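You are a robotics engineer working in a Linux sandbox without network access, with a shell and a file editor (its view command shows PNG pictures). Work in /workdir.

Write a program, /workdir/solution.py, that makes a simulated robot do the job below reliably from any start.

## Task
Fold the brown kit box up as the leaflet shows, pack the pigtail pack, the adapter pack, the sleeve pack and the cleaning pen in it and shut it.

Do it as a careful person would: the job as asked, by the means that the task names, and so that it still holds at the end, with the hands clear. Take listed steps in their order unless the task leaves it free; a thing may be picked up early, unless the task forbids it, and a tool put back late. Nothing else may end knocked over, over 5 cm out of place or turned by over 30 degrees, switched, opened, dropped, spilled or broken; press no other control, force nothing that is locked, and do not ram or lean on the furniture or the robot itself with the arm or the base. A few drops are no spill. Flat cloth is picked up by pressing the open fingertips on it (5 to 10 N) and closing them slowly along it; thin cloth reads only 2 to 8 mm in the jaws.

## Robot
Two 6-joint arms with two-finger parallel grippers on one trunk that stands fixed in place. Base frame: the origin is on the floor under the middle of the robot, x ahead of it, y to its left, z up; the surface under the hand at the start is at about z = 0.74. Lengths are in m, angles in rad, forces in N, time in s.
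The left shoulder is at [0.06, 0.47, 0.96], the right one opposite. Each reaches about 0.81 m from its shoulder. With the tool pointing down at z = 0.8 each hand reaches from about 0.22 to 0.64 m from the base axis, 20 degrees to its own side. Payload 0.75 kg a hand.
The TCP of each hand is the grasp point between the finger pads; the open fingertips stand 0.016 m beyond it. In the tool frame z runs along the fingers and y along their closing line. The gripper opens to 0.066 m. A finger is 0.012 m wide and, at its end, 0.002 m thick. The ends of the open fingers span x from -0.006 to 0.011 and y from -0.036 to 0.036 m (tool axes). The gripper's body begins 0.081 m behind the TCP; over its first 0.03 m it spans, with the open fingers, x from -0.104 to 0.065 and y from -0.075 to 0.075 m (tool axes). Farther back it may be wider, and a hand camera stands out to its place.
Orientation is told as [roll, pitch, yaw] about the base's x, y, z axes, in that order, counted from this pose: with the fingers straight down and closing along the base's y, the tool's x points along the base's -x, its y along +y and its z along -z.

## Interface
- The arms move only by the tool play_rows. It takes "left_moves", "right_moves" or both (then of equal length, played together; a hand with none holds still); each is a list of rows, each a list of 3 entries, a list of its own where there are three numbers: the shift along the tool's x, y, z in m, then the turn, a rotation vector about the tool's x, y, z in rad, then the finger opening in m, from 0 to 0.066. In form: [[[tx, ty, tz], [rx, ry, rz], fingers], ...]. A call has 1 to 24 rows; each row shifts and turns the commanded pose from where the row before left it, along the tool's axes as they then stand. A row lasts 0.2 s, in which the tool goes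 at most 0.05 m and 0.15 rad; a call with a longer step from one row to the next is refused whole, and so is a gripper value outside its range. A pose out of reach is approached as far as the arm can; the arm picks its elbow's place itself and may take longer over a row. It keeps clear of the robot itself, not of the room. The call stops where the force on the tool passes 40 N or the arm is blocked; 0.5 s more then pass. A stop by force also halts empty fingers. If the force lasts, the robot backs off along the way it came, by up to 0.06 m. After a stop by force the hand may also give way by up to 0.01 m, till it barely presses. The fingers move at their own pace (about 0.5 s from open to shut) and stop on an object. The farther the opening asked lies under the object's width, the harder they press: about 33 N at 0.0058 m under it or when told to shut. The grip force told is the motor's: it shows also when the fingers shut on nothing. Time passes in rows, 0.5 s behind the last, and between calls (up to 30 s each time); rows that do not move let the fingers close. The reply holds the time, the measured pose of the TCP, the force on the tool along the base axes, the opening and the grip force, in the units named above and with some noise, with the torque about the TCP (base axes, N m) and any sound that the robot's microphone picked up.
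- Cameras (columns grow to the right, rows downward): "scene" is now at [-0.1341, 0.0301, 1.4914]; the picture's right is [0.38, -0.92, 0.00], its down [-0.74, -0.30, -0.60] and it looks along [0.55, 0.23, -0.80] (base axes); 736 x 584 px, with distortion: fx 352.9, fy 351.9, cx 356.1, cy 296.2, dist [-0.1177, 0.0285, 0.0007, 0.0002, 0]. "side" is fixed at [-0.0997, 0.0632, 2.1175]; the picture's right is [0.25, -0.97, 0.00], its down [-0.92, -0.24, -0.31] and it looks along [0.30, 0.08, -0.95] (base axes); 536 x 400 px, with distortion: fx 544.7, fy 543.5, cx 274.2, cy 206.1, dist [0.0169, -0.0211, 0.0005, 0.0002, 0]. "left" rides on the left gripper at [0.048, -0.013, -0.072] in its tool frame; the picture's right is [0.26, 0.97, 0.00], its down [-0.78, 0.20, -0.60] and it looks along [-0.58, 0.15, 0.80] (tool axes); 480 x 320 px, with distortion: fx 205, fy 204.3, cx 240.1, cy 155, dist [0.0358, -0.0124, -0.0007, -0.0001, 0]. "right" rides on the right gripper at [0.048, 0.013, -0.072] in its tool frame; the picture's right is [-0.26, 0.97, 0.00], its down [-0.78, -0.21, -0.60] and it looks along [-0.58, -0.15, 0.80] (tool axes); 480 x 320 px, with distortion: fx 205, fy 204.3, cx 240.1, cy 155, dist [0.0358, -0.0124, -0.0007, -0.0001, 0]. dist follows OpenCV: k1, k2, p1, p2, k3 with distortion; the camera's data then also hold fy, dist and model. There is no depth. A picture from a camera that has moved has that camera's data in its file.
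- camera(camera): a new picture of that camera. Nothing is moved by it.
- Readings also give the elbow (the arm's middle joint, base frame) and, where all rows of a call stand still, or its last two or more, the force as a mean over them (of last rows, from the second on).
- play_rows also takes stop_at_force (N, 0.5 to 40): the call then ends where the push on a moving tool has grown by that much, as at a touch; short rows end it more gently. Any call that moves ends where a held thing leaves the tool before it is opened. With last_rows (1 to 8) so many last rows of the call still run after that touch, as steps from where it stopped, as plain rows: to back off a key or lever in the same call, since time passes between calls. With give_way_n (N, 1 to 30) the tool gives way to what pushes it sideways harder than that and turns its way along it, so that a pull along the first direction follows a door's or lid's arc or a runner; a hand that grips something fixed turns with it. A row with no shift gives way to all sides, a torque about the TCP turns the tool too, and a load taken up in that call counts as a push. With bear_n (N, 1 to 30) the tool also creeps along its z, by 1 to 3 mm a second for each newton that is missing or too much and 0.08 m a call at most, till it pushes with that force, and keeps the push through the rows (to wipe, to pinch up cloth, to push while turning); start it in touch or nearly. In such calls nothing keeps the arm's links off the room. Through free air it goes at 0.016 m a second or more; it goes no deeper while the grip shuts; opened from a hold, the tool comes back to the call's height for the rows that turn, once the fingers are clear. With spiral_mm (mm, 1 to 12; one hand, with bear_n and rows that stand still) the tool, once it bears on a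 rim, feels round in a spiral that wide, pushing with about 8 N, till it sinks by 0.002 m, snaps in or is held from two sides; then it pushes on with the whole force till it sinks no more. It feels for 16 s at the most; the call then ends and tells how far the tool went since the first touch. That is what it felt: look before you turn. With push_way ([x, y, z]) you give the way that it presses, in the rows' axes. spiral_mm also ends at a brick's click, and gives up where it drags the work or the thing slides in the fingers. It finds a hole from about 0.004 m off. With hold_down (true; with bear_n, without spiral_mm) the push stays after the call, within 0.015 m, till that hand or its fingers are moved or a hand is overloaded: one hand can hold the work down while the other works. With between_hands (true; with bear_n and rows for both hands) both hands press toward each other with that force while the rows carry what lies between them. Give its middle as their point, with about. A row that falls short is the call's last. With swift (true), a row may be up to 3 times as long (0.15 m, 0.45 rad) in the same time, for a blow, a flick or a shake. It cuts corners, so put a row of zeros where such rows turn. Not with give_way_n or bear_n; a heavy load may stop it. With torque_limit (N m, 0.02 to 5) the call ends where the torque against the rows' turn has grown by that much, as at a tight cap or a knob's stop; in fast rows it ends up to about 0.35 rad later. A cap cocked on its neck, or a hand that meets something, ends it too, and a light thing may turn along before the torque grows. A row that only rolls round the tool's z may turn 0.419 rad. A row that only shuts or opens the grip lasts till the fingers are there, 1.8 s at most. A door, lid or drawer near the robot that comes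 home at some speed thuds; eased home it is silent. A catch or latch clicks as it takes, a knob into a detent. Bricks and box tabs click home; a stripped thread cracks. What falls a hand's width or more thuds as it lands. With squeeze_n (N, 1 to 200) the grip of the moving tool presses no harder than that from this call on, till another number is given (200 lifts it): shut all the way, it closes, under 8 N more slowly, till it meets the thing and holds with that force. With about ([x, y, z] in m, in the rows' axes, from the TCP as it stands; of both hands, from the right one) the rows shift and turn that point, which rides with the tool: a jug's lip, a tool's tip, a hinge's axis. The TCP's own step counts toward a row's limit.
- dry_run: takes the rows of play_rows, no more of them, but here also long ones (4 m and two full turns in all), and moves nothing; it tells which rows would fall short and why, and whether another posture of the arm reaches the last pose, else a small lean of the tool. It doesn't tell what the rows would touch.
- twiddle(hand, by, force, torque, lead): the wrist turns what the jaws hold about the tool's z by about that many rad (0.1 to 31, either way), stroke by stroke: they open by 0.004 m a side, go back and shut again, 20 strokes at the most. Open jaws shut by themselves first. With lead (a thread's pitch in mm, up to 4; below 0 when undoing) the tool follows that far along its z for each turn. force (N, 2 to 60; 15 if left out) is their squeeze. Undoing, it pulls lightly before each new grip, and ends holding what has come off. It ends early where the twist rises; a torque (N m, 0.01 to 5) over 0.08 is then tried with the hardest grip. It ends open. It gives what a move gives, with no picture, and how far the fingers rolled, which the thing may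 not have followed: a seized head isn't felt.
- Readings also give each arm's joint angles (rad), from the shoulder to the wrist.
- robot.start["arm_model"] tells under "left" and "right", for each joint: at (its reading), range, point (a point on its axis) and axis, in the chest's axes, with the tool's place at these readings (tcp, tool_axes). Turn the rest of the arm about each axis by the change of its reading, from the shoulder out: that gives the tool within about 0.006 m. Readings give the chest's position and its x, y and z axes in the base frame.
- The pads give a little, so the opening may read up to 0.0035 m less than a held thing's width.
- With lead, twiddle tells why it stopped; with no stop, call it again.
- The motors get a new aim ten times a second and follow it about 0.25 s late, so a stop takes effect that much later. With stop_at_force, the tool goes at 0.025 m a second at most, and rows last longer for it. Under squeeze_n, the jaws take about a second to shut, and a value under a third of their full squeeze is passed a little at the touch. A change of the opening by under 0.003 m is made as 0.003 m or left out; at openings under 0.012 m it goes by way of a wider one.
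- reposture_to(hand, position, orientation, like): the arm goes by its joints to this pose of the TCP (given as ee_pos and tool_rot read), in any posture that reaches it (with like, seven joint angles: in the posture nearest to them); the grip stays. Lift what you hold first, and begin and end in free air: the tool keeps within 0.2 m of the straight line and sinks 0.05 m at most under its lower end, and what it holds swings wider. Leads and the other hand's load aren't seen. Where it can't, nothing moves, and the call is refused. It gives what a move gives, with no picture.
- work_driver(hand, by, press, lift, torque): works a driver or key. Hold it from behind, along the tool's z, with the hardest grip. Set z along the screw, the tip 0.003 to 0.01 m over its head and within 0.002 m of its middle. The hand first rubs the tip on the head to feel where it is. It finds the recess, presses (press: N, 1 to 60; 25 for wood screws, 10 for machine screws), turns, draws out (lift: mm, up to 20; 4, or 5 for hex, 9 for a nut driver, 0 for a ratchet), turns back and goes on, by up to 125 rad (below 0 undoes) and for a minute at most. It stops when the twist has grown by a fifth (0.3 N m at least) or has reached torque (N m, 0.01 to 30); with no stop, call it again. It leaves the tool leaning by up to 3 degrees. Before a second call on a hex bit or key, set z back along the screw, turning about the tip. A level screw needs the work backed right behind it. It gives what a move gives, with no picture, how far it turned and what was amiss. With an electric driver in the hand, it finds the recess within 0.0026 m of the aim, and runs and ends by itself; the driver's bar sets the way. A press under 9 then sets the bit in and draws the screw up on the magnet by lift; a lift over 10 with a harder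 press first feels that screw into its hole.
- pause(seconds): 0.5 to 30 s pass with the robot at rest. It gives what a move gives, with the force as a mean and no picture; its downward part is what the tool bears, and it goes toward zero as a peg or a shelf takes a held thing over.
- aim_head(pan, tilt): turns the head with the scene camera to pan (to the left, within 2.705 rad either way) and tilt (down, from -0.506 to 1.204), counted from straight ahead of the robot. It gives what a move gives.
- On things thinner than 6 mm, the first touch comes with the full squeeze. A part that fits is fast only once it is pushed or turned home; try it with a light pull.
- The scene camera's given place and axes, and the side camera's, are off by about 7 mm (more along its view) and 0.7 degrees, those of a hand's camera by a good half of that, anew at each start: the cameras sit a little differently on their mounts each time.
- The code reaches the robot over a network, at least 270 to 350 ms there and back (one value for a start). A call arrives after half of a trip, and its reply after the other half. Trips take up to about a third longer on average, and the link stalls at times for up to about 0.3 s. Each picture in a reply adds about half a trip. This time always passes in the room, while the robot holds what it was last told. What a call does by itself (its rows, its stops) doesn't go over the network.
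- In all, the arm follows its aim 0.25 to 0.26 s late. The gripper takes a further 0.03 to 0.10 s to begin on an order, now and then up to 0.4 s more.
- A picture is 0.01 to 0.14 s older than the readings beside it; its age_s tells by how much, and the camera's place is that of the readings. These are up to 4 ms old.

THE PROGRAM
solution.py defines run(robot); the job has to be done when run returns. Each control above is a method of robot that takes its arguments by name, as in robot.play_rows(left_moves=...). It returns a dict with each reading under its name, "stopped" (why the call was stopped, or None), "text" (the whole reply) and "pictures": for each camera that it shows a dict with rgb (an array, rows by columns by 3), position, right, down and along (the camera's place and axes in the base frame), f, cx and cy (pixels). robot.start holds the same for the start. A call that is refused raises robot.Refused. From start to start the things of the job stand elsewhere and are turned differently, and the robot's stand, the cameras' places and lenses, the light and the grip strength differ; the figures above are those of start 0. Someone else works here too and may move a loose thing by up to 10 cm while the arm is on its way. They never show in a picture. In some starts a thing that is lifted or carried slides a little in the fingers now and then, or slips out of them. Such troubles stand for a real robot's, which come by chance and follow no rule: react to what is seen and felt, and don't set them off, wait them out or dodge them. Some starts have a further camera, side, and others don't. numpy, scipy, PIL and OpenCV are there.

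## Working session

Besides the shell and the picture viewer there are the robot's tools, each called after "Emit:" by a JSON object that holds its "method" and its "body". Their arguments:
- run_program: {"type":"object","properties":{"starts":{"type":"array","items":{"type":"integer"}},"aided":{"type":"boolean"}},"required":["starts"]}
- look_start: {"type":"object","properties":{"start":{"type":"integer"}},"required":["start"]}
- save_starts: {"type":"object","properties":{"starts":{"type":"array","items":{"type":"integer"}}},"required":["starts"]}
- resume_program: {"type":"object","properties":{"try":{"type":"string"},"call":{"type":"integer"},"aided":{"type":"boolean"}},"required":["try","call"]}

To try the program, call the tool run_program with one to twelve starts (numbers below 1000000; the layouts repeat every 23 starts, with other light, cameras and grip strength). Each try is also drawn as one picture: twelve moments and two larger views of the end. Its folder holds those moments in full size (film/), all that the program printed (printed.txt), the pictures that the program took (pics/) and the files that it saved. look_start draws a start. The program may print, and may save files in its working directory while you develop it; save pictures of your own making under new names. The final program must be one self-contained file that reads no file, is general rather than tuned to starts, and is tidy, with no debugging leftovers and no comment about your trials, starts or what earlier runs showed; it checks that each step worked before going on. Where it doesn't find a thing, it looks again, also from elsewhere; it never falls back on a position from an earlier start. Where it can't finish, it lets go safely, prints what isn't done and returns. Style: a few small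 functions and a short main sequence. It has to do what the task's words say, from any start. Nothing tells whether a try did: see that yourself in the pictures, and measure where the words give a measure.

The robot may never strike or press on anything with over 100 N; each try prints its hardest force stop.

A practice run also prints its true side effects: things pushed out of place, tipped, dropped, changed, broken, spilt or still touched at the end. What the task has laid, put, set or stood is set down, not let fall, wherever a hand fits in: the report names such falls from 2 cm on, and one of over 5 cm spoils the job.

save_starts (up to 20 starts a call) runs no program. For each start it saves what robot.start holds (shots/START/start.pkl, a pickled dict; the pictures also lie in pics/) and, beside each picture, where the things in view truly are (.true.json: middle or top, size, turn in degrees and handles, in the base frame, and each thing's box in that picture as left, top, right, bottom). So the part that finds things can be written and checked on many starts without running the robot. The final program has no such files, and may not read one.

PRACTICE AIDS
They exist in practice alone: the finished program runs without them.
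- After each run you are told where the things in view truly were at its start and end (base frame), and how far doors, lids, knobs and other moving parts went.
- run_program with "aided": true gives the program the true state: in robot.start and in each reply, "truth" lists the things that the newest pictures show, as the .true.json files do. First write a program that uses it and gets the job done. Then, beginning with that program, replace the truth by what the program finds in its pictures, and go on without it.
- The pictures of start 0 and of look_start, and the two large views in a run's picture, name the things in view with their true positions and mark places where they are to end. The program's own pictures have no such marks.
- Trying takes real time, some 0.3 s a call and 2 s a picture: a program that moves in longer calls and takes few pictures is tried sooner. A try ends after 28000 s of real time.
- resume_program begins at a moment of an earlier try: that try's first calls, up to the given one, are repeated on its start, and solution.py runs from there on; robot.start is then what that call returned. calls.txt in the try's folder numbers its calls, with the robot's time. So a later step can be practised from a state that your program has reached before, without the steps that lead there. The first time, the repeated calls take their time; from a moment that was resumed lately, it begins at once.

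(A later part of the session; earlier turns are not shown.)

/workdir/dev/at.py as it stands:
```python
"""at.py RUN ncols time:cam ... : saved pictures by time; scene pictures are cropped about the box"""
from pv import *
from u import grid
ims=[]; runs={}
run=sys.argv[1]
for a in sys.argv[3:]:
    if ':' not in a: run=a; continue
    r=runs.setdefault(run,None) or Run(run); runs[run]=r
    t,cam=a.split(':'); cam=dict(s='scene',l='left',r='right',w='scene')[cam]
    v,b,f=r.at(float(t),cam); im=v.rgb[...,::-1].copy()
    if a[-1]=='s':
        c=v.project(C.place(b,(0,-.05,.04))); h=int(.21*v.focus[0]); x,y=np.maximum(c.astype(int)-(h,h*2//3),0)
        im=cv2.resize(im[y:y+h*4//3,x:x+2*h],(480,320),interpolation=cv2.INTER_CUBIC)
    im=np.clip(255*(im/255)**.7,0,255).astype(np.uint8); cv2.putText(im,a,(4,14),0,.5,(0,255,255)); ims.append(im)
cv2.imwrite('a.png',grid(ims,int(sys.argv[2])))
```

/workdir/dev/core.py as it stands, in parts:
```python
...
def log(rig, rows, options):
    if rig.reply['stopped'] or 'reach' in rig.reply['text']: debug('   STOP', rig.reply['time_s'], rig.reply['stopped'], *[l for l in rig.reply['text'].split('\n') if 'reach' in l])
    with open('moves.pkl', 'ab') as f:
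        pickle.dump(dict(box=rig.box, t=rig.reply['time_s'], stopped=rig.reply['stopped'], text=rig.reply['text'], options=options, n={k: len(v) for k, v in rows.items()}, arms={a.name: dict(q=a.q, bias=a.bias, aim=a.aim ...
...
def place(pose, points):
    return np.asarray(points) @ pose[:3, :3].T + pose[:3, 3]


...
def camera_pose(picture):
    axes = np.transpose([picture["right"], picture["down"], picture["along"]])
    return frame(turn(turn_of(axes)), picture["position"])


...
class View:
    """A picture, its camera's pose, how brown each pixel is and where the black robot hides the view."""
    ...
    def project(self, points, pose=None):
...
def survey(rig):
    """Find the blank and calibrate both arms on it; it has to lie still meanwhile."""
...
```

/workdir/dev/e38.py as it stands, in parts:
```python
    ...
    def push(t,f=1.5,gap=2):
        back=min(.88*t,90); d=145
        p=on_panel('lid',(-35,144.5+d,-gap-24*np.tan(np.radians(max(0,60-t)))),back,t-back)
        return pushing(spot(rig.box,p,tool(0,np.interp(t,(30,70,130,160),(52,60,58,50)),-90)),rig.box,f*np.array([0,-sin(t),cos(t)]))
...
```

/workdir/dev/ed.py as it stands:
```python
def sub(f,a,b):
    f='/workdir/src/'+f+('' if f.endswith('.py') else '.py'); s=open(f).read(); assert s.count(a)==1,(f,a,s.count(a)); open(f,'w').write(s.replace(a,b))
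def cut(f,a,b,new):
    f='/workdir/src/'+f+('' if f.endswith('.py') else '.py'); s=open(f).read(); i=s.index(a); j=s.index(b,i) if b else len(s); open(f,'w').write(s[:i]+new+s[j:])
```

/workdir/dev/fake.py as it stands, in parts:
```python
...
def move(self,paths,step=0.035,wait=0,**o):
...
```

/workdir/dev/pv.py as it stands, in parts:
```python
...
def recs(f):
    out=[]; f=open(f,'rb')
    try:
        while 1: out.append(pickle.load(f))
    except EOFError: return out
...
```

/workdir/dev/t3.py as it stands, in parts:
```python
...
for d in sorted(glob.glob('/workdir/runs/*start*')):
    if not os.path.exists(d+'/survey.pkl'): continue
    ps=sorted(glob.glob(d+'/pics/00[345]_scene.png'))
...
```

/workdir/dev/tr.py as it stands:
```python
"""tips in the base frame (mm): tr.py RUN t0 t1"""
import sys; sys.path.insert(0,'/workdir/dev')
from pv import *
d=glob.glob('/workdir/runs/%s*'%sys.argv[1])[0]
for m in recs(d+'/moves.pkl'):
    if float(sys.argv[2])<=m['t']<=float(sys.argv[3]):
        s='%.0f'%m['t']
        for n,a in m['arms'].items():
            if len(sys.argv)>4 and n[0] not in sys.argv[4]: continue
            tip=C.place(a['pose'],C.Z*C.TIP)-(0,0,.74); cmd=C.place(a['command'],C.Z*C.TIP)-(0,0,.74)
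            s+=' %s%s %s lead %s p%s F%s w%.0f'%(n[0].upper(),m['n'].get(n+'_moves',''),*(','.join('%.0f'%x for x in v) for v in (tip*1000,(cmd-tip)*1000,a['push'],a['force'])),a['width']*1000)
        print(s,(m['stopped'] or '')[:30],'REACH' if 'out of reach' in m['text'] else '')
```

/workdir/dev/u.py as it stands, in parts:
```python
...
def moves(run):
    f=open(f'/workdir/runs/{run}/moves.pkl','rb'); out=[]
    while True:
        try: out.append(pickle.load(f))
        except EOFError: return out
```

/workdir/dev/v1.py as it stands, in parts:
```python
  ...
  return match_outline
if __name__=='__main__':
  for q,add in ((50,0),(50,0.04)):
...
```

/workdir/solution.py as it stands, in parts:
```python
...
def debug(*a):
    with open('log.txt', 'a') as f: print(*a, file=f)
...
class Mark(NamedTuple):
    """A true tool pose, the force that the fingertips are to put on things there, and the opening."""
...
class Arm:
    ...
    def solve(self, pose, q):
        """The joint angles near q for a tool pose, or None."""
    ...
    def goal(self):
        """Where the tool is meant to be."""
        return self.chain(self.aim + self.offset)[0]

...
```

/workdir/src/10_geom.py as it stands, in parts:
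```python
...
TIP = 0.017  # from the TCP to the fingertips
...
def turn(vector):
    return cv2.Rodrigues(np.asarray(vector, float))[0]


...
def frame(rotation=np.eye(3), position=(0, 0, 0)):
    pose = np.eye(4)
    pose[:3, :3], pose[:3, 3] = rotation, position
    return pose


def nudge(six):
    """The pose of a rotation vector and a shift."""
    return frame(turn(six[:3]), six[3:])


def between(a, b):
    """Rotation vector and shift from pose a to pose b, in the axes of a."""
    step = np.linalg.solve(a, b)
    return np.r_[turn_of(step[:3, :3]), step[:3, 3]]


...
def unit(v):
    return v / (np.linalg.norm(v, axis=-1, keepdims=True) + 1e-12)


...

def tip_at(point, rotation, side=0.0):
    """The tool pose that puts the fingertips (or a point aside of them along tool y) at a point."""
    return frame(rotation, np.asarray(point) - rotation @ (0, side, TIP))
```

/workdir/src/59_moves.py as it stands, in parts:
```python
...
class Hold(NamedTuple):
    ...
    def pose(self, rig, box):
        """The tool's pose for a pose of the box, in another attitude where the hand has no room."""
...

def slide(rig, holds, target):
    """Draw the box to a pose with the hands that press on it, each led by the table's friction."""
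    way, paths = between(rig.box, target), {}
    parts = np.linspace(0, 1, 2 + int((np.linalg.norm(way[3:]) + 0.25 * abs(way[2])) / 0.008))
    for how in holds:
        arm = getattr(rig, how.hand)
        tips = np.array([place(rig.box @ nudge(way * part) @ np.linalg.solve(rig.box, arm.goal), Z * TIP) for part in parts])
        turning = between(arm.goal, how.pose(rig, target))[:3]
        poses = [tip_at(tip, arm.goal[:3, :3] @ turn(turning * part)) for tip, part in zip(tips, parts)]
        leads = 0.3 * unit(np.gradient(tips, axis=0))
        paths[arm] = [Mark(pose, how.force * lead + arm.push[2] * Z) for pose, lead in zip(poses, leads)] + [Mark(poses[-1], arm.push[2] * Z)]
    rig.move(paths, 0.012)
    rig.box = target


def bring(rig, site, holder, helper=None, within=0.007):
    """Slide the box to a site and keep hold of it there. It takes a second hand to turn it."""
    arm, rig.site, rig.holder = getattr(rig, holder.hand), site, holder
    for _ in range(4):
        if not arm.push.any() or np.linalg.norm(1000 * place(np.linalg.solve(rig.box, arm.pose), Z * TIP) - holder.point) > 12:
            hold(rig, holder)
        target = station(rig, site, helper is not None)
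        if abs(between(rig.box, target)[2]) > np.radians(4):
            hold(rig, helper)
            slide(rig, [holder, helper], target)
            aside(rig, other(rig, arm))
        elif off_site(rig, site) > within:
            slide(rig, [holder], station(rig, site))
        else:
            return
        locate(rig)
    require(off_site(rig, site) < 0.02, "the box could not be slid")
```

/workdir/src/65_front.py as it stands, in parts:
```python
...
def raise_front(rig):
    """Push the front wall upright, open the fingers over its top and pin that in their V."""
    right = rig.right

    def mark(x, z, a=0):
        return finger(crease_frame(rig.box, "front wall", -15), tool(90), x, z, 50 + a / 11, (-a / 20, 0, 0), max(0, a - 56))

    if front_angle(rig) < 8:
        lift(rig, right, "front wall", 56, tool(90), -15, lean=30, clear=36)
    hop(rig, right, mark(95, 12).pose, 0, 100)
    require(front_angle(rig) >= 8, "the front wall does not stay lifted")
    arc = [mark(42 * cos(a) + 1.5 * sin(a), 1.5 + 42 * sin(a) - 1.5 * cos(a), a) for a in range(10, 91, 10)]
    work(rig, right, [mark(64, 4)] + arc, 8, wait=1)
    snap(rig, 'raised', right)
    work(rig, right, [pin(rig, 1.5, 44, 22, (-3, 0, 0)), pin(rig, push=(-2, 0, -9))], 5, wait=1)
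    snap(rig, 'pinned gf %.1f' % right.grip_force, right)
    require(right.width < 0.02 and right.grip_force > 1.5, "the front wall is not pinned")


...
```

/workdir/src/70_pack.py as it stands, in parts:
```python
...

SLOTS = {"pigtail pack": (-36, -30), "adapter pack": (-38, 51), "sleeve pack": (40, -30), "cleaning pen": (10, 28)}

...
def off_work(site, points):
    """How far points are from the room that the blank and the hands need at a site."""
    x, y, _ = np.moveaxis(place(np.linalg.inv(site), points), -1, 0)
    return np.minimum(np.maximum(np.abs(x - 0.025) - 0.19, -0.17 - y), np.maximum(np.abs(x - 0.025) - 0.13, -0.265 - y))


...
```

```bash
cd /workdir; for f in runs/118_*/log.txt; do printf "%s" ${f:14:3}; awk '/=====/{printf " %s:", substr($2,1,6)} /lifted gf/{printf "%s", ($4>0.6?"+":"-")} /FAILED/{printf "F"} /STOP/{printf "S"}' $f; echo; done; for s in 149 150; do grep -B22 -m1 "FAILED" runs/118_start$s/log.txt | cut -c1-200; echo; done
```

```text
139 survey: clear_: place: far_si:-+ near_s:-+ fold_e: crease:SS-+ lock_f:+ pack: fold_f:-+ far_wi:-+ near_w:-+ lift_l: shut:
140 survey: clear_: place: far_si:S-+ near_s:-+ fold_e: crease:S-S+ lock_f:+ pack: fold_f:-+ far_wi:-+ near_w:-+ lift_l: shut:
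141 survey: clear_: place: far_si:-+ near_s:-+ fold_e: crease:S-S+ lock_f:+ pack: fold_f:+ far_wi:-+ near_w:-+ lift_l: shut:
143 survey: clear_: place: far_si:S-+ near_s:+ fold_e: crease:SS+S+ lock_f:+ pack: fold_f:+ far_wi:-+ near_w:-+ lift_l: shut:
144 survey: clear_: place: far_si:-+ near_s:-+ fold_e: crease:S--+ lock_f:+ pack: fold_f:----+ far_wi:-+ near_w:-+ lift_l: shut:
145 survey: clear_: place: far_si:-+ near_s:-+ fold_e: crease:+ lock_f:+ pack: fold_f:+ far_wi:-+ near_w:-+ lift_l: shut:
146 survey: clear_: place: far_si:-+ near_s:-+ fold_e: crease:SS+ lock_f:+F pack: fold_f:+ far_wi:-+ near_w:---+ lift_l: shut:
147 survey: clear_: place: far_si:S--+ near_s:-+ fold_e: crease:-S+ lock_f:+ pack: fold_f:-+ far_wi:-+ near_w:---+ lift_l: shut:
148 survey: clear_: place: far_si:-+ near_s:+ fold_e: crease:+ lock_f:+ pack: fold_f:-+ far_wi:-+ near_w:+ lift_l: shut:
149 survey: clear_: place: far_si:-+ near_s:F+ fold_e: crease:S-+ lock_f:+ pack: fold_f:+ far_wi:-+ near_w:+ lift_l: shut:
150 survey: clear_: place: far_si:-+ near_s:F-+ fold_e: crease:S-SF+ lock_f:+ pack: fold_f:+ far_wi:-+ near_w:+ lift_l: shut:
151 survey: clear_: place: far_si:-+ near_s:+ fold_e: crease:-+ lock_f:+SF pack: fold_f:+ far_wi:-+ near_w:S-+ lift_l: shut:
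 185 upright gf 2.0 [0.345 0.194 3] Rs=109 [-18  -3  42] [-74  -3  50] F [11 -6 -3] w56.3 
 187 folded gf 1.5 [0.345 0.194 3] Rs=121 [-26  -3  39] [-82  -3  46] F [10 -6 -1] w56.1 
 196 far side [0.346 0.194 3] Rs=66 [-96 148 323] [-66 195 323] F [ 4 -3  2] w55.6 
===== near_side
saved near_side at time 195.5
station 0.399 0.195 [0.404 0.195] 0.0 0.011
station 0.399 0.195 [0.404 0.195] 3.0 0.01
station 0.399 0.195 [0.404 0.195] 3.0 0.01
located [0.393 0.196] 5.7 {} [(326, 5953)] [0.389 0.196 6]
station 0.399 0.195 [0.404 0.195] 0.0 0.011
located [0.393 0.196] 5.7 {} [(290, 5651)] [0.389 0.196 6]
   pressed left 14 9.0 [ 0.2  0.9 24.5]
located [0.411 0.19 ] 2.6 {} [(344, 5745)] [0.407 0.190 3]
station 0.399 0.195 [0.404 0.195] 0.0 0.011
station 0.399 0.195 [0.404 0.195] 3.0 0.011
station 0.399 0.195 [0.404 0.195] 3.0 0.011
located [0.383 0.21 ] 1.4 {} [(353, 5972)] [0.379 0.210 1]
station 0.399 0.195 [0.404 0.195] 0.0 0.011
station 0.399 0.195 [0.404 0.195] 1.0 0.011
station 0.399 0.195 [0.404 0.195] 1.0 0.011
located [0.425 0.177] 2.8 {} [(331, 5678)] [0.421 0.178 3]
station 0.399 0.195 [0.404 0.195] 3.0 0.011
FAILED raise the near side the box could not be slid 

 155 upright gf 2.6 [0.344 0.188 4] Rs=110 [-19  -1  42] [-75   0  50] F [12 -6 -4] w56.9 
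 157 folded gf 0.6 [0.344 0.188 4] Rs=124 [-29  -1  37] [-85  -1  45] F [ 8 -3  1] w56.4 
 165 far side [0.345 0.188 4] Rs=67 [-93 153 321] [-62 200 321] F [ 4 -3  3] w56.1 
===== near_side
saved near_side at time 165.1
station 0.399 0.195 [0.404 0.195] 0.0 0.011
station 0.399 0.195 [0.404 0.195] 4.0 0.009
station 0.399 0.195 [0.404 0.195] 4.0 0.009
located [0.392 0.195] 7.9 {} [(308, 5597)] [0.391 0.194 8]
station 0.399 0.195 [0.404 0.195] 0.0 0.011
located [0.392 0.195] 7.8 {} [(269, 5284)] [0.391 0.194 8]
   pressed left 14 6.8 [-2.3 -1.3 20.5]
located [0.411 0.188] 3.4 {} [(329, 5374)] [0.411 0.186 3]
station 0.399 0.195 [0.404 0.195] 0.0 0.011
station 0.399 0.195 [0.404 0.195] 3.0 0.01
station 0.399 0.195 [0.404 0.195] 3.0 0.01
located [0.378 0.214] 1.3 {} [(346, 5591)] [0.377 0.212 1]
station 0.399 0.195 [0.404 0.195] 0.0 0.011
station 0.399 0.195 [0.404 0.195] 1.0 0.011
station 0.399 0.195 [0.404 0.195] 1.0 0.011
located [0.427 0.18 ] 3.9 {} [(299, 5284)] [0.426 0.178 4]
station 0.399 0.195 [0.404 0.195] 4.0 0.009
FAILED raise the near side the box could not be slid 
```

View /workdir/runs/118_start139/film.png

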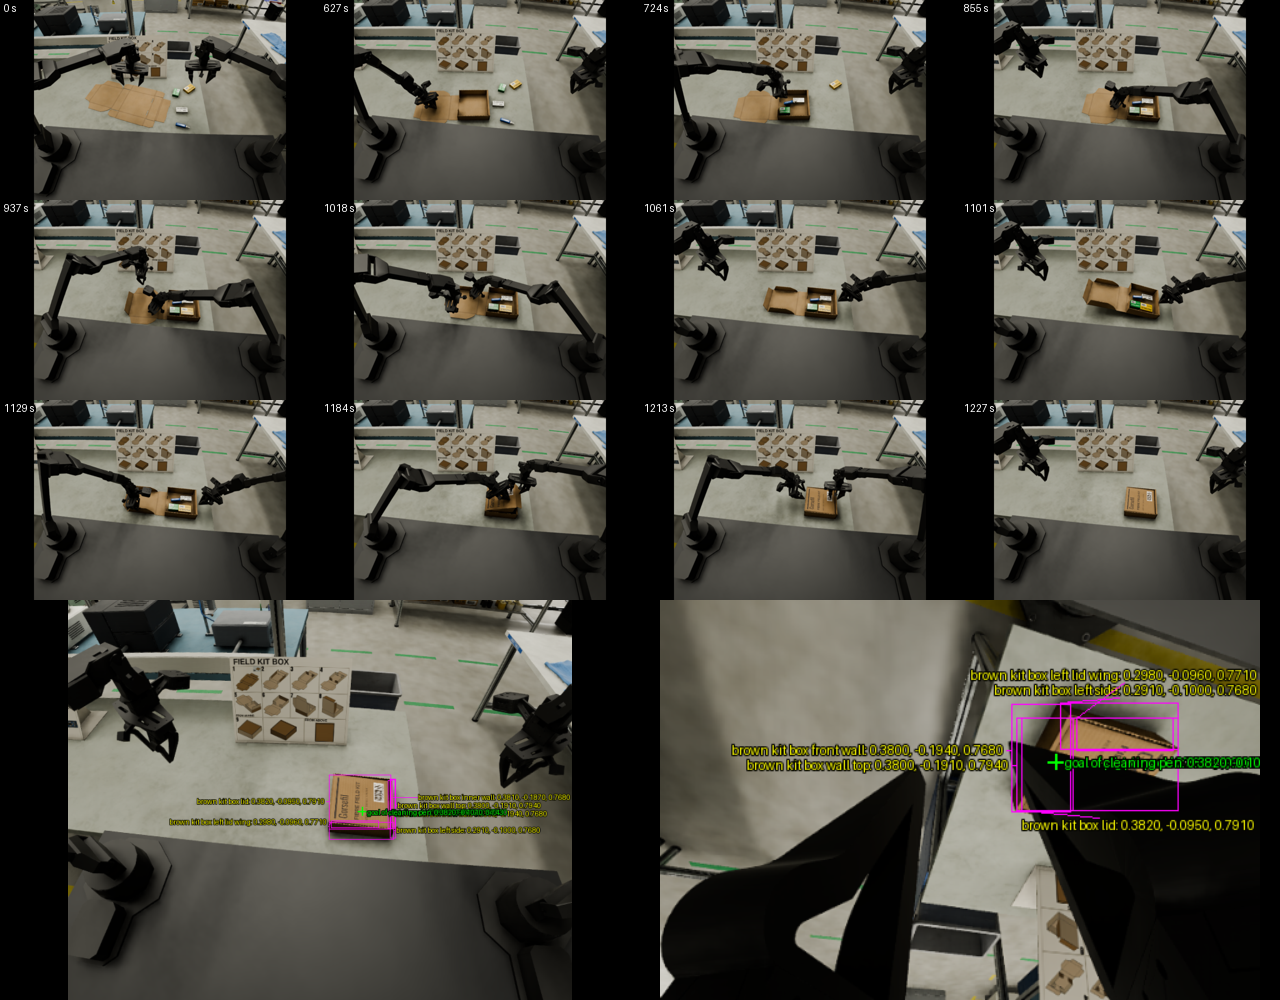

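```bash
cd /workdir/dev; cat > t18.py <<'E'
"""slides: asked and gone"""
from pv import *
np.set_printoptions(precision=0,suppress=True)
rows=[]
for d in sorted(sum((glob.glob('/workdir/runs/%s*'%p) for p in sys.argv[1:]),[])):
    M=recs(d+'/moves.pkl'); L=[r for r in recs(d+'/looks.pkl') if r['arm'] is None and r['truth']]
    def true(r):
        for t in r['truth']:
            if t['name']=='brown kit box': return np.array(t['centre'][:2])
    steps=[(float(l.split()[-1]),l.split()[1]) for l in open(d+'/log.txt') if l.startswith('saved') and 'None' not in l]
    last=None
    for a,b in zip(L,L[1:]):
        ms=[(i,m) for i,m in enumerate(M) if (a['t'] or 0)<m['t']<=(b['t'] or 0)]
        if not ms or true(a) is None or true(b) is None: continue
        i,m=ms[-1]
        if np.abs(m['box']-b['box']).max()<1e-6 or len(m['n'])!=1: continue
        n=list(m['n'])[0][:-6]; 
        if m['arms'][n]['push'][2]>-3: continue
        j=i
        while M[j-1]['n'].get(n+'_moves')==24: j-=1
        ask=(b['box']-m['box'])[:2,3]*1e3; u=ask/np.linalg.norm(ask); tip=lambda m:C.place(m['arms'][n]['pose'],C.Z*C.TIP)[:2]*1e3
        went=tip(m)-tip(M[j-1]); st=[s for t,s in steps if t<m['t']][-1]
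        rows.append((n[0],np.linalg.norm(ask),went@u-np.linalg.norm(ask),np.cross(u,went),(true(b)-true(a))@u*1e3-np.linalg.norm(ask),np.degrees(np.arctan2(u[1],u[0])),-m['arms'][n]['push'][2],M[j-1]['arms'][n]['force'][2],st,d[-3:],m['t'],j-1<ms[0][0]))
pickle.dump(rows,open('slides.pkl','wb'))
for hand in 'lr':
  for again in (False,True):
    for lo,hi in ((0,15),(15,30),(30,70),(70,400)):
        R=np.array([r[1:8] for r in rows if r[0]==hand and lo<=r[1]<hi and r[-1]==again])
        if len(R): print(hand,'again' if again else 'fresh',lo,hi,len(R),'tip over',np.percentile(R[:,1],(0,10,50,90,100)),'aside',np.percentile(abs(R[:,2]),(50,90)),'box over',np.percentile(R[:,3],(0,10,50,90,100)))
for r in rows:
    if r[2]>12: print(r[0],np.array(r[1:8]),*r[8:])
E
python3 t18.py 116 118 2>/dev/null
```

```text
l fresh 0 15 6 tip over [-4. -4. -0.  3.  5.] aside [1. 2.] box over [-4. -3. -3.  3.  4.]
l fresh 15 30 27 tip over [-6. -4. -2.  4.  5.] aside [1. 3.] box over [-8. -7. -4. -2.  2.]
l fresh 30 70 13 tip over [-1.  1.  5.  6.  6.] aside [2. 4.] box over [-13. -10.  -7.  -4.  -2.]
l fresh 70 400 31 tip over [-4. -4.  1.  4.  5.] aside [3. 4.] box over [-54. -36. -26. -22. -20.]
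l again 0 15 18 tip over [-10.  -3.   0.   9.  11.] aside [0. 2.] box over [-10.  -6.  -4.  -0.   3.]
l again 15 30 5 tip over [-5. -5. -2.  1.  2.] aside [3. 3.] box over [-9. -8. -6.  0.  3.]
r fresh 0 15 22 tip over [-6. -1.  6.  8.  9.] aside [2. 5.] box over [-10.  -8.  -5.   1.   4.]
r fresh 15 30 24 tip over [-27. -18.  -5.   7.  14.] aside [1. 4.] box over [-19. -14. -12.  -2.  13.]
r fresh 30 70 31 tip over [-14.  -8.  -3.   9.  10.] aside [3. 4.] box over [-30. -16.  -8.  -4.  -3.]
r fresh 70 400 1 tip over [7. 7. 7. 7. 7.] aside [9. 9.] box over [-30. -30. -30. -30. -30.]
r again 0 15 54 tip over [-9. -2.  3. 21. 36.] aside [1. 4.] box over [-10.  -6.  -1.  15.  32.]
r again 15 30 12 tip over [-5. -4.  9. 22. 35.] aside [3. 5.] box over [-10.  -6.   1.  17.  27.]
r again 30 70 1 tip over [35. 35. 35. 35. 35.] aside [3. 3.] box over [27. 27. 27. 27. 27.]
r [  8.  20.   3.  18. 135.  20.  13.] near_side 126 214.7 True
r [ 18.  23.   4.  18. -38.  20.  28.] near_side 126 217.8 True
r [ 11.  21.   1.  19. 143.  20.  14.] near_side 132 295.3 True
r [ 11.  21.  -4.  11. 169.  18.  22.] fold_ears 132 399.9 True
r [ 12.  21.   5.  11. -41.  18.   8.] fold_ears 132 403.0 True
r [  8.  12.  -2.  11. 148.  13.  12.] lift_lid 137 1339.9 True
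r [   9.   16.   -7.    8. -178.   18.   17.] fold_ears 143 298.7 True
r [ 10.  31.   4.  16. -37.  18.   5.] fold_ears 143 301.7 True
r [ 10.  29.   5.  26. 141.  19.  11.] near_side 146 197.2 True
r [  9.  14.  -3.   6. 174.  18.  23.] fold_ears 146 299.2 True
r [  8.  21.   2.  14. -35.  18.   8.] fold_ears 146 302.0 True
r [ 11.  15.   0.   5. 165.  18.  24.] place 149 102.3 True
r [  9.  28.   3.  26. 142.  19.  12.] near_side 149 222.5 True
r [ 26.  35.   1.  27. -36.  19.  23.] near_side 149 225.9 True
r [ 10.  36.   7.  32. 137.  18.  11.] near_side 150 190.6 True
r [ 32.  35.   3.  27. -36.  18.  27.] near_side 150 194.1 True
r [ 26.  14.   7.  13. 147.  22.  25.] near_side 150 218.8 False
```

```bash
cd /workdir; grep -B8 -A22 -m1 "FAILED" runs/118_start146/log.txt | grep -v ^station | cut -c1-220; echo; grep -B14 -A7 "FAILED crease" runs/118_start150/log.txt | grep -v ^station| cut -c1-220; echo;  grep -B10 -A24 -m1 "FAILED" runs/118_start151/log.txt | grep -v ^station| cut -c1-220; echo; sed -n '/===== pack/,/===== fold_flap/p' runs/118_start139/log.txt | grep -v "^station\|^   " | cut -c1-250
```

```text
located [0.356 0.188] -0.4 {'front wall': -1} [(232, 4284), (184, 4216), (165, 3757)] [0.356 0.182 -1]
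located [0.355 0.187] -0.5 {} [(229, 4282)] [0.355 0.180 -1]
 496 seated gf 7.0 shift -1.4 [0.354 0.180 -1] WT=62 [54 -4  2] [ 4 -5 31] F [17 -1 -2] w58.3 
 499 lifted gf 1.5 [0.355 0.180 -1] FW=52 LFe=69 RFe=69 Ls=64 Rs=64 [31 -4 47] [-17  -5  77] F [11 -3  0] w56.5 
 503 set [0.354 0.180 -1] WT=51 FW=18 LFe=61 RFe=65 [92 -1 15] [44 -1 43] F [-1  0  4] w56.0 
located [0.356 0.187] -0.3 {'front wall': 14} [(241, 4242), (241, 4242), (165, 3854)] [0.354 0.180 -1]
 516 raised [0.354 0.180 -1] WT=63 IW=7 FW=82 RFe=106 LFe=106 [  1 -93  60] [  1 -76  89] F [ -1 -11  11] w33.5 
 519 pinned gf 0.1 [0.354 0.180 -1] IW=4 RFe=102 LFe=102 [  0 -92  61] [  0 -85  72] F [ 5  1 20] w13.3 
FAILED lock the front wall the front wall is not pinned 
located [0.356 0.187] -0.3 {} [(154, 3841)] [0.355 0.180 -1] FW=43 RFe=65 IW=10 LFe=64 WT=56
   pressed left 20 12.0 [ 1.  -2.4 22.9]
located [0.356 0.187] -0.2 {'front wall': 43} [(160, 3645), (246, 3985), (264, 4011)] [0.354 0.180 -1]
located [0.356 0.187] -0.2 {'front wall': 43} [(161, 3622), (247, 3971), (264, 3999)] [0.354 0.180 -1]
 565 raised [0.354 0.180 -1] WT=43 FW=89 LFe=105 RFe=106 [-21 -91  43] [-21 -72  73] F [ -4 -12   5] w34.9 
 568 pinned gf 6.9 [0.354 0.180 -1] WT=48 FW=94 IW=7 LFe=114 RFe=115 [-20 -87  48] [-20 -79  61] F [ 2  2 15] w15.7 
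 582 side [0.357 0.181 -2] WT=60 Ls=88 FW=90 LFe=90 RFe=118 [-19 -90  47] [-19 -81  60] F [ 0  1 15] w15.7 
 592 side [0.357 0.181 -2] WT=80 Rs=88 RFe=90 [-19 -91  44] [-19 -83  57] F [ 0  1 12] w15.1 
 603 64 [0.359 0.179 -3] WT=97 IW=58 [17 -3 33] [-23  -3  16] F [-7 -5  5] w43.7 
   squeezed -2 0.016 28.9
 610 eased gf 28.8 [0.359 0.177 -2] WT=70 IW=110 [ 42 -98  29] [ 43 -83  24] F [-7  5 10] w16.0 
 614 pressed [0.359 0.177 -2] WT=76 IW=104 [-25 -88  42] [-25 -79  56] F [ 1  4 24] w17.1 
   squeezed -2 0.0158 29.1
 622 eased gf 8.4 [0.358 0.180 -2] [ 42 -99  24] [ 42 -82  18] F [0 0 3] w17.6 
 627 pressed [0.358 0.180 -2] WT=87 IW=94 [-27 -88  41] [-26 -79  55] F [ 0  4 27] w17.6  heard: click, click
 646 rolled [0.361 0.178 -2] WT=95 [-105  158  324] [-87 191 324] F [ 2 -2 -2] w37.4 
located [0.362 0.185] -1.3 {'front wall': 91} [(308, 4095), (216, 3837)] [0.361 0.178 -2]
===== pack
saved pack at time 645.7
located [0.362 0.185] -1.2 {} [(306, 4068)] [0.361 0.178 -2]

located [0.361 0.195] -3.6 {} [(281, 4544)] [0.361 0.193 -4]
   pressed left 20 12.0 [ 0.9  0.  28.1]
located [0.361 0.195] -3.6 {} [(293, 4457)] [0.361 0.193 -4]
   STOP 411.9 stopped in row 12 (left hand): the force on the tool passed its limit at 40 N (the readings are from after the stop); the commanded pose is now the measured one
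 416 seated gf 8.8 shift -5.2 [0.361 0.198 -3] [52  0  0] [-7 -1  6] F [29 -6  2] w58.9 
 419 lifted gf 0.1 [0.361 0.198 -3] IW=18 [  9 -23  49] [-46 -26  57] F [13 -7  1] w55.9 
located [0.361 0.2  ] -2.8 {} [(267, 4401)] [0.361 0.198 -3]
located [0.361 0.199] -2.8 {} [(268, 4411)] [0.361 0.198 -3]
 436 seated gf 9.1 shift -8.6 [0.362 0.199 -3] IW=21 [49 -1  3] [-11  -2  10] F [16 -1  2] w59.5 
   STOP 438.0 stopped in row 4 (right hand): the force on the tool passed its limit at 40 N (the readings are from after the stop); the commanded pose is now the measured one
FAILED crease the wall top the right hand was stopped: stopped in row 4 (right hand): the force on the tool passed its limit at 40 N (the readings are from after the stop); the commanded pose is now the measured one ^^^^
  File "solution.py", line 1009, in work
    raise Failed(f"the {arm.name} hand was stopped: {rig.reply['stopped']}")
<run_path>.Failed: the right hand was stopped: stopped in row 4 (right hand): the force on the tool passed its limit at 40 N (the readings are from after the stop); the commanded pose is now the measured one

located [0.362 0.2  ] -2.2 {} [(285, 4512)] [0.361 0.198 -3]
   pressed left 20 6.6 [-4.5  2.3 28.7]

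located [0.358 0.195] -1.5 {} [(243, 4807)] [0.353 0.195 -1]
   pressed left 20 12.0 [-0.5  0.9 27.4]
located [0.358 0.196] -1.5 {'front wall': 0} [(247, 4701), (193, 4626), (164, 4112)] [0.353 0.195 -1]
located [0.358 0.196] -1.4 {} [(240, 4711)] [0.353 0.195 -1]
 569 seated gf 3.4 shift -7.3 [0.352 0.194 -1] FW=12 [48 -6  2] [-2 -7 31] F [ 7  3 -5] w57.3 
 572 lifted gf 2.1 [0.352 0.194 -1] FW=61 LFe=75 Rs=61 Ls=66 RFe=74 [ 23 -14  37] [-26 -15  66] F [14 -8 -1] w56.8 
 576 set [0.352 0.194 -1] WT=44 FW=21 LFe=64 RFe=64 [92  0 11] [44  0 39] F [-1  0  3] w56.1 
   STOP 581.8 stopped in row 6 (right hand): the force on the tool passed its limit at 40 N (the readings are from after the stop); the commanded pose is now the measured one
FAILED lock the front wall the right hand was stopped: stopped in row 6 (right hand): the force on the tool passed its limit at 40 N (the readings are from after the stop); the commanded pose is now the measured one 028,
    work(rig, arm, [pose], 16)
    ~~~~^^^^^^^^^^^^^^^^^^^^^^
  File "solution.py", line 1009, in work
    raise Failed(f"the {arm.name} hand was stopped: {rig.reply['stopped']}")
<run_path>.Failed: the right hand was stopped: stopped in row 6 (right hand): the force on the tool passed its limit at 40 N (the readings are from after the stop); the commanded pose is now the measured one

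located [0.358 0.193] -1.2 {} [(166, 4562)] [0.350 0.192 -1]
   pressed left 20 11.4 [ 0.5 -2.6 27.2]
located [0.358 0.193] -1.2 {'front wall': 15} [(231, 4645), (231, 4645), (172, 4234)] [0.350 0.192 -1]
located [0.358 0.193] -1.1 {'front wall': 15} [(223, 4641), (222, 4641), (165, 4232)] [0.350 0.192 -1]
 626 raised [0.350 0.192 -1] WT=41 IW=13 FW=88 LFe=102 RFe=104 [-21 -93  41] [-22 -74  70] F [ -4 -10   4] w34.8 
 629 pinned gf 6.9 [0.350 0.193 -1] WT=48 FW=91 LFe=111 RFe=113 [-21 -91  45] [-21 -82  59] F [ 3  3 14] w15.9 
 643 side [0.351 0.193 -1] WT=54 Ls=87 IW=11 LFe=90 [-21 -92  45] [-21 -83  58] F [ 0  1 15] w16.1 
 652 side [0.351 0.193 -1] WT=74 Rs=87 FW=88 IW=13 RFe=93 [-21 -93  41] [-21 -85  54] F [-2 -1 15] w15.6 
 663 64 [0.353 0.190 -3] WT=97 RFe=90 IW=59 Rs=90 Ls=90 [19 -4 33] [-22  -3  16] F [-6 -6  6] w43.9 
   squeezed -2 0.0178 16.1
 671 eased gf 7.4 [0.352 0.193 -2] WT=73 IW=107 [ 40 -99  25] [ 41 -82  18] F [-4  4  5] w18.6 
 675 pressed [0.352 0.192 -2] WT=81 IW=100 [-27 -91  39] [-27 -81  53] F [-1  1 24] w17.4  heard: click, click
 694 rolled [0.359 0.188 -1] WT=88 [-113  151  324] [-94 184 324] F [ 0 -1  0] w38.5 
located [0.364 0.188] -1.6 {'front wall': 90} [(296, 4542), (202, 4283)] [0.359 0.188 -1]
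===== pack
saved pack at time 694.5

===== pack
saved pack at time 590.6
located [0.364 0.185] 0.1 {} [(282, 3938)] [0.365 0.185 0]
located [0.363 0.186] 0.0 {} [(247, 3678)] [0.365 0.185 0] IW=88
located [0.359 0.094] 3.0 {} [(304, 3617)] [0.361 0.095 3]
located [0.361 0.095] 2.8 {} [(287, 3842)] [0.363 0.096 3]
located [0.35  0.065] 5.0 {} [(223, 3754)] [0.352 0.065 5]
located [0.346 0.062] 5.6 {} [(227, 3704)] [0.348 0.062 6]
items {'cle': array([ 0.26 , -0.127,  1.281]), 'ada': array([ 0.513, -0.114, -0.274]), 'pig': array([ 0.551, -0.208, -0.822]), 'sle': array([ 0.378, -0.089,  1.611])}
 645 at item [0.348 0.062 6] [  1 -26   6] [ 1 29  6] F [-5  4  3] w54.4 
 650 gripped [0.348 0.062 6] [  3 -16   6] [ 3 18  6] F [-3  5  2] w33.1 
located [0.347 0.062] 5.7 {} [(218, 3924)] [0.348 0.062 6]
 657 put [0.348 0.062 6] [ 53 -30   8] [ 20 -31   8] F [0 0 4] w33.1 
located [0.347 0.062] 5.7 {} [(236, 3846)] [0.348 0.062 6]
 672 at item [0.348 0.062 6] [ -2 -31   5] [-2 31  5] F [-5 -8  2] w61.9 
 678 gripped [0.348 0.062 6] [ -1 -19   4] [ 0 22  5] F [-4 -5  2] w41.0 
located [0.347 0.062] 5.7 {} [(219, 3334)] [0.348 0.062 6]
 687 put [0.348 0.062 6] [-19  52   8] [-60  52   8] F [0 2 3] w41.0 
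located [0.347 0.062] 5.7 {} [(229, 3191)] [0.348 0.062 6]
 706 at item [0.348 0.062 6] [  4 -24   4] [ 4 14  4] F [10  9  2] w38.2 
 711 gripped [0.348 0.062 6] [  3 -15   4] [3 2 4] F [11 10  1] w17.3 
located [0.347 0.063] 5.7 {} [(216, 3336)] [0.348 0.062 6]
 719 put [0.349 0.061 6] [24 29 15] [ 7 29 14] F [-1  2 10] w17.3 
located [0.347 0.062] 5.7 {} [(219, 3345)] [0.349 0.061 6]
 739 at item [0.349 0.061 6] [ -2 -34   4] [-2 31  4] F [0 1 3] w65.9 
 744 gripped [0.349 0.061 6] [ -1 -26   1] [-1 21  1] F [1 5 3] w46.8 
located [0.348 0.062] 5.9 {} [(221, 3171)] [0.349 0.061 6]
 752 put [0.349 0.061 6] [-61 -28   8] [-14 -28   8] F [1 1 2] w46.8 
[('pig', [-34.0, -29.0, 13.0], 96.0, 0), ('ada', [-36.0, 50.0, 14.0], 98.0, 0), ('sle', [40.0, -32.0, 12.0], -84.0, 0), ('cle', [18.0, 18.0, 25.0], -84.0, 19)]
===== fold_flap
```

```bash
cd /workdir/dev; python3 tr.py 118_start151 574 590 r | cut -c1-200; grep -n "items\|blocking" ../runs/118_start151/log.txt | cut -c1-260; python3 at.py 118_start151 3 576:s 576:r 600:s; python3 tr.py 118_start146 508 520 r | cut -c1-200
```

```text
576 R11 339,36,25 lead -4,-4,-4 p0,0,0 F0,1,3 w56  
578 R3 341,36,100 lead -1,3,18 p0,0,0 F-0,-0,-5 w56  
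579 R3 340,9,99 lead -5,-6,6 p0,0,0 F6,7,-6 w0  
582 R6 340,10,15 lead -6,-7,-9 p0,0,0 F2,2,2 w0 stopped in row 6 (right hand): 
584 R 340,11,15 lead -6,-5,-2 p0,0,0 F3,3,0 w0  
586 R3 339,10,15 lead -4,-5,-1 p0,0,0 F2,3,0 w0  
588 R5 339,-12,88 lead -2,-4,5 p0,0,0 F7,6,-5 w0  
20:items {'cle': array([ 0.375, -0.032,  0.065]), 'ada': array([ 0.412, -0.165,  0.254]), 'pig': array([ 0.483,  0.067, -0.673]), 'sle': array([ 0.27 , -0.153, -1.192])}
21:blocking [(np.float64(-0.084), 'pigtail pack'), (np.float64(-0.05), 'cleaning pen')] [('pigtail pack', array([ 0.515, -0.135])), ('cleaning pen', array([ 0.335, -0.15 ]))]
28:items {'cle': array([ 0.374, -0.037,  0.105]), 'ada': array([ 0.411, -0.165,  0.234]), 'pig': array([ 0.459,  0.017, -0.693]), 'sle': array([ 0.27 , -0.152, -1.212])}
29:blocking [(np.float64(-0.085), 'pigtail pack'), (np.float64(-0.047), 'cleaning pen')] [('pigtail pack', array([ 0.515, -0.135])), ('cleaning pen', array([ 0.335, -0.165]))]
36:items {'cle': array([ 0.395, -0.047, -0.105]), 'ada': array([ 0.411, -0.165,  0.234]), 'pig': array([ 0.447, -0.04 , -0.713]), 'sle': array([ 0.271, -0.153, -1.212])}
37:blocking [(np.float64(-0.066), 'pigtail pack'), (np.float64(-0.037), 'cleaning pen')] [('pigtail pack', array([ 0.515, -0.135])), ('cleaning pen', array([ 0.335, -0.165]))]
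50:items {'cle': array([ 0.368, -0.044, -0.125]), 'ada': array([ 0.411, -0.165,  0.234]), 'pig': array([ 0.515, -0.133, -0.773]), 'sle': array([ 0.27 , -0.152, -1.192])}
51:blocking [(np.float64(-0.041), 'cleaning pen')] [('cleaning pen', array([ 0.335, -0.15 ]))]
64:items {'cle': array([ 0.365, -0.104, -0.065]), 'ada': array([ 0.411, -0.165,  0.234]), 'pig': array([ 0.515, -0.133, -0.773]), 'sle': array([ 0.27 , -0.153, -1.212])}
65:blocking [] []
227:items {'cle': array([ 0.376, -0.059, -0.015]), 'ada': array([ 0.411, -0.165,  0.254]), 'pig': array([ 0.515, -0.133, -0.773]), 'sle': array([ 0.271, -0.153, -1.212])}
509 R6 343,0,21 lead -6,-5,-11 p0,0,0 F-5,-7,13 w0  
516 R20 357,102,75 lead -36,6,-19 p0,4,0 F-1,-10,11 w34  
519 R6 356,98,66 lead -26,-15,-44 p0,2,-9 F5,1,20 w13  
```

View /workdir/dev/a.png

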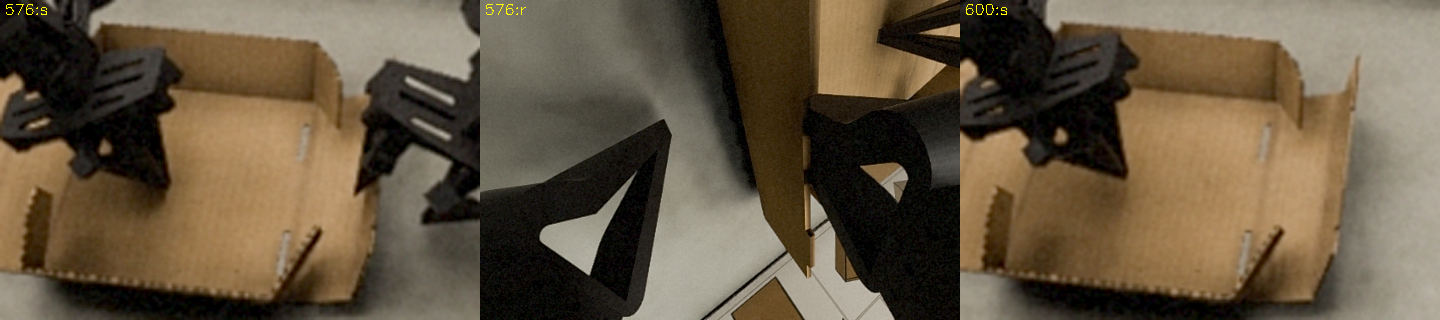

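```bash
cd /workdir; cp -r src old/src_118; cp solution.py old/solution_118.py; cd dev; python3 - <<'E'
from ed import *
cut('59_moves.py','def slide(','def bring(','''def fingertips(pose):
    return place(pose, Z * TIP)


def slide(rig, holds, target):
    """Draw the box to a pose with the hands that press on it, each led against the table's friction and then by what it still lags."""
    way, paths, lags = between(rig.box, target), {}, {}
    parts = np.linspace(0, 1, 2 + int((np.linalg.norm(way[3:]) + 0.25 * abs(way[2])) / 0.008))
    for how in holds:
        arm = getattr(rig, how.hand)
        tips = np.array([fingertips(rig.box @ nudge(way * part) @ np.linalg.solve(rig.box, arm.goal)) for part in parts])
        turning = between(arm.goal, how.pose(rig, target))[:3]
        poses = [tip_at(tip, arm.goal[:3, :3] @ turn(turning * part)) for tip, part in zip(tips, parts)]
        leads = np.interp(len(parts), (4, 16), (0.12, 0.25)) * how.force * unit(np.gradient(tips, axis=0))
        paths[arm] = [Mark(pose, lead + arm.push[2] * Z) for pose, lead in zip(poses, leads)]
        lags[arm] = tips[0] - fingertips(arm.pose), unit(leads[-1])
    rig.move(paths, 0.012, wait=1)
    for arm, (before, ahead) in lags.items():
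        lag = (fingertips(arm.goal) - fingertips(arm.pose) - before) @ ahead
        debug('   lag', arm.name, round(1000 * lag))
        paths[arm] = [Mark(frame(position=min(lag + 0.004, 0.05) * ahead) @ arm.goal, arm.push)] * 3 + [Mark(arm.goal, arm.push[2] * Z)]
    rig.move(paths, 0.012)
    rig.box = target


''')
sub('59_moves.py','''def fingertips(pose):
    return place(pose, Z * TIP)


''','')
sub('10_geom.py','''def tip_at(''','''def fingertips(pose):
    return place(pose, Z * TIP)


def tip_at(''')
sub('65_front.py','mark(95, 12).pose','mark(95, 22).pose')
sub('70_pack.py','''    return np.minimum(np.maximum(np.abs(x - 0.025) - 0.19, -0.17 - y), np.maximum(np.abs(x - 0.025) - 0.13, -0.265 - y))''',
'''    strips = ((0.025, 0.19, -0.17), (0.025, 0.13, -0.265), (0, 0.035, -0.305))
    return np.min([np.maximum(np.abs(x - middle) - half, end - y) for middle, half, end in strips], 0)''')
sub('70_pack.py','"sleeve pack": (40, -30), "cleaning pen": (10, 28)','"sleeve pack": (44, -32), "cleaning pen": (8, 28)')
E
cd ..; grep -n "Z \* TIP" src/*.py | cut -c1-190; ./mk.py; (python3 dev/fake.py 0 1 2 3 5 6 7 8 9 10 11 > /tmp/f1.txt &  python3 dev/fake.py 12 13 14 15 16 17 18 19 20 21 22 > /tmp/f2.txt; wait); grep -h "^layout\|FAILED" /tmp/f1.txt /tmp/f2.txt
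```

```text
src/10_geom.py:96:    return place(pose, Z * TIP)
src/20_arm.py:173:        levers = np.cross(axes, place(pose, Z * TIP) - points)
src/59_moves.py:16:    return frame(pose[:3, :3], pose[:3, 3] + Z * max(0, TABLE + height / 1000 - place(pose, Z * TIP)[2]))
src/59_moves.py:146:        if not arm.push.any() or np.linalg.norm(1000 * place(np.linalg.solve(rig.box, arm.pose), Z * TIP) - holder.point) > 12:
src/60_fold.py:27:    shift = np.clip(1000 * (place(arm.pose, Z * TIP) - place(arm.goal, Z * TIP)) @ base[:3, 0] + 1.5, -10, 0)
src/65_front.py:121:    rig.box = rig.box @ frame(position=Y * (place(np.linalg.solve(rig.box, left.pose), Z * TIP)[1] + 0.0905))
layout 0 about 815 s pigR sleR cleR adaR sleR adaR cleR pigR (15 s)
layout 1 about 745 s sleR adaR cleR sleR pigR (9 s)
layout 2 about 752 s sleR cleR sleR adaR pigR (9 s)
layout 3 about 727 s cleR sleR adaR pigR (7 s)
layout 5 about 728 s cleR pigR adaR sleR (8 s)
layout 6 about 800 s adaR sleR draw-pig pigR cleR sleL adaR (11 s)
layout 7 about 742 s cleR sleR pigR cleR adaR (9 s)
layout 8 about 751 s adaR adaR cleR pigR sleR (9 s)
layout 9 about 746 s adaR draw-cle cleR pigR sleR (8 s)
layout 10 about 786 s cleR draw-ada draw-ada adaR pigR cleR sleR (10 s)
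layout 11 about 742 s cleR adaR cleR pigR sleR (10 s)
layout 12 about 751 s pigR pigR adaR cleR sleR (9 s)
layout 13 about 790 s draw-pig draw-pig pigR cleR pigR sleR adaR cleR (12 s)
layout 14 about 726 s pigR sleR adaR cleR (7 s)
layout 15 about 790 s cleR sleR draw-pig pigR cleR adaR sleR (12 s)
layout 16 about 750 s draw-cle cleR pigR adaR sleR (8 s)
layout 17 about 783 s adaR cleR cleR adaR sleR pigR (11 s)
layout 18 about 772 s adaR sleR sleR pigR cleR adaR (11 s)
layout 19 about 730 s adaR cleR pigR sleR (7 s)
layout 20 about 784 s adaR cleR sleR adaR cleR pigR (12 s)
layout 21 about 761 s pigR adaR cleR sleR (8 s)
layout 22 about 809 s draw-pig pigR adaR sleR adaR pigR sleR cleR (15 s)
```

```bash
cd /workdir/dev; cat > edges.py <<'E'
from pv import *
def heads():
    out={}
    for d in sorted(glob.glob('/workdir/runs/11[0-9]_start*')):
        s=int(d.split('start')[1])
        try: h=pickle.load(open(d+'/survey.pkl','rb'))[0]
        except Exception: continue
        out[s]=C.View(h,h['pose'])
    p='/workdir/shots/4/pics/000_scene.png'; pic=json.load(open(p[:-4]+'.json')); pic['rgb']=cv2.imread(p)[...,::-1].copy(); out[4]=C.View(pic,C.camera_pose(pic))
    return out
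def top(v):
    x,y=np.meshgrid(np.arange(.75,0.15,-.003),np.arange(.35,-.55,-.003),indexing='ij')
    px=v.project(np.stack([x,y,x*0+.74],-1)).astype(np.float32); return cv2.remap(v.rgb[...,::-1].copy(),px[...,0],px[...,1],cv2.INTER_LINEAR)
def pix(p): return (int((.35-p[1])/.003),int((.75-p[0])/.003))
if __name__=='__main__':
    H=heads(); one={s%23:(s,v) for s,v in H.items()}; print(len(H),sorted(one)); ims=[]
    for k in sorted(one):
        im=top(one[k][1]); cv2.rectangle(im,pix((.28,-.2)),pix((.465,-.02)),(0,0,255),1); cv2.putText(im,str(k),(4,18),0,.6,(0,255,0),2); ims.append(im)
    ims+=[ims[0]*0]*(-len(ims)%6); cv2.imwrite('a.png',np.vstack([np.hstack(ims[k:k+6]) for k in range(0,len(ims),6)]))
E
python3 edges.py
```

```text
61 [0, 1, 2, 3, 4, 5, 6, 7, 8, 9, 10, 11, 12, 13, 14, 15, 16, 17, 18, 19, 20, 21, 22]
```

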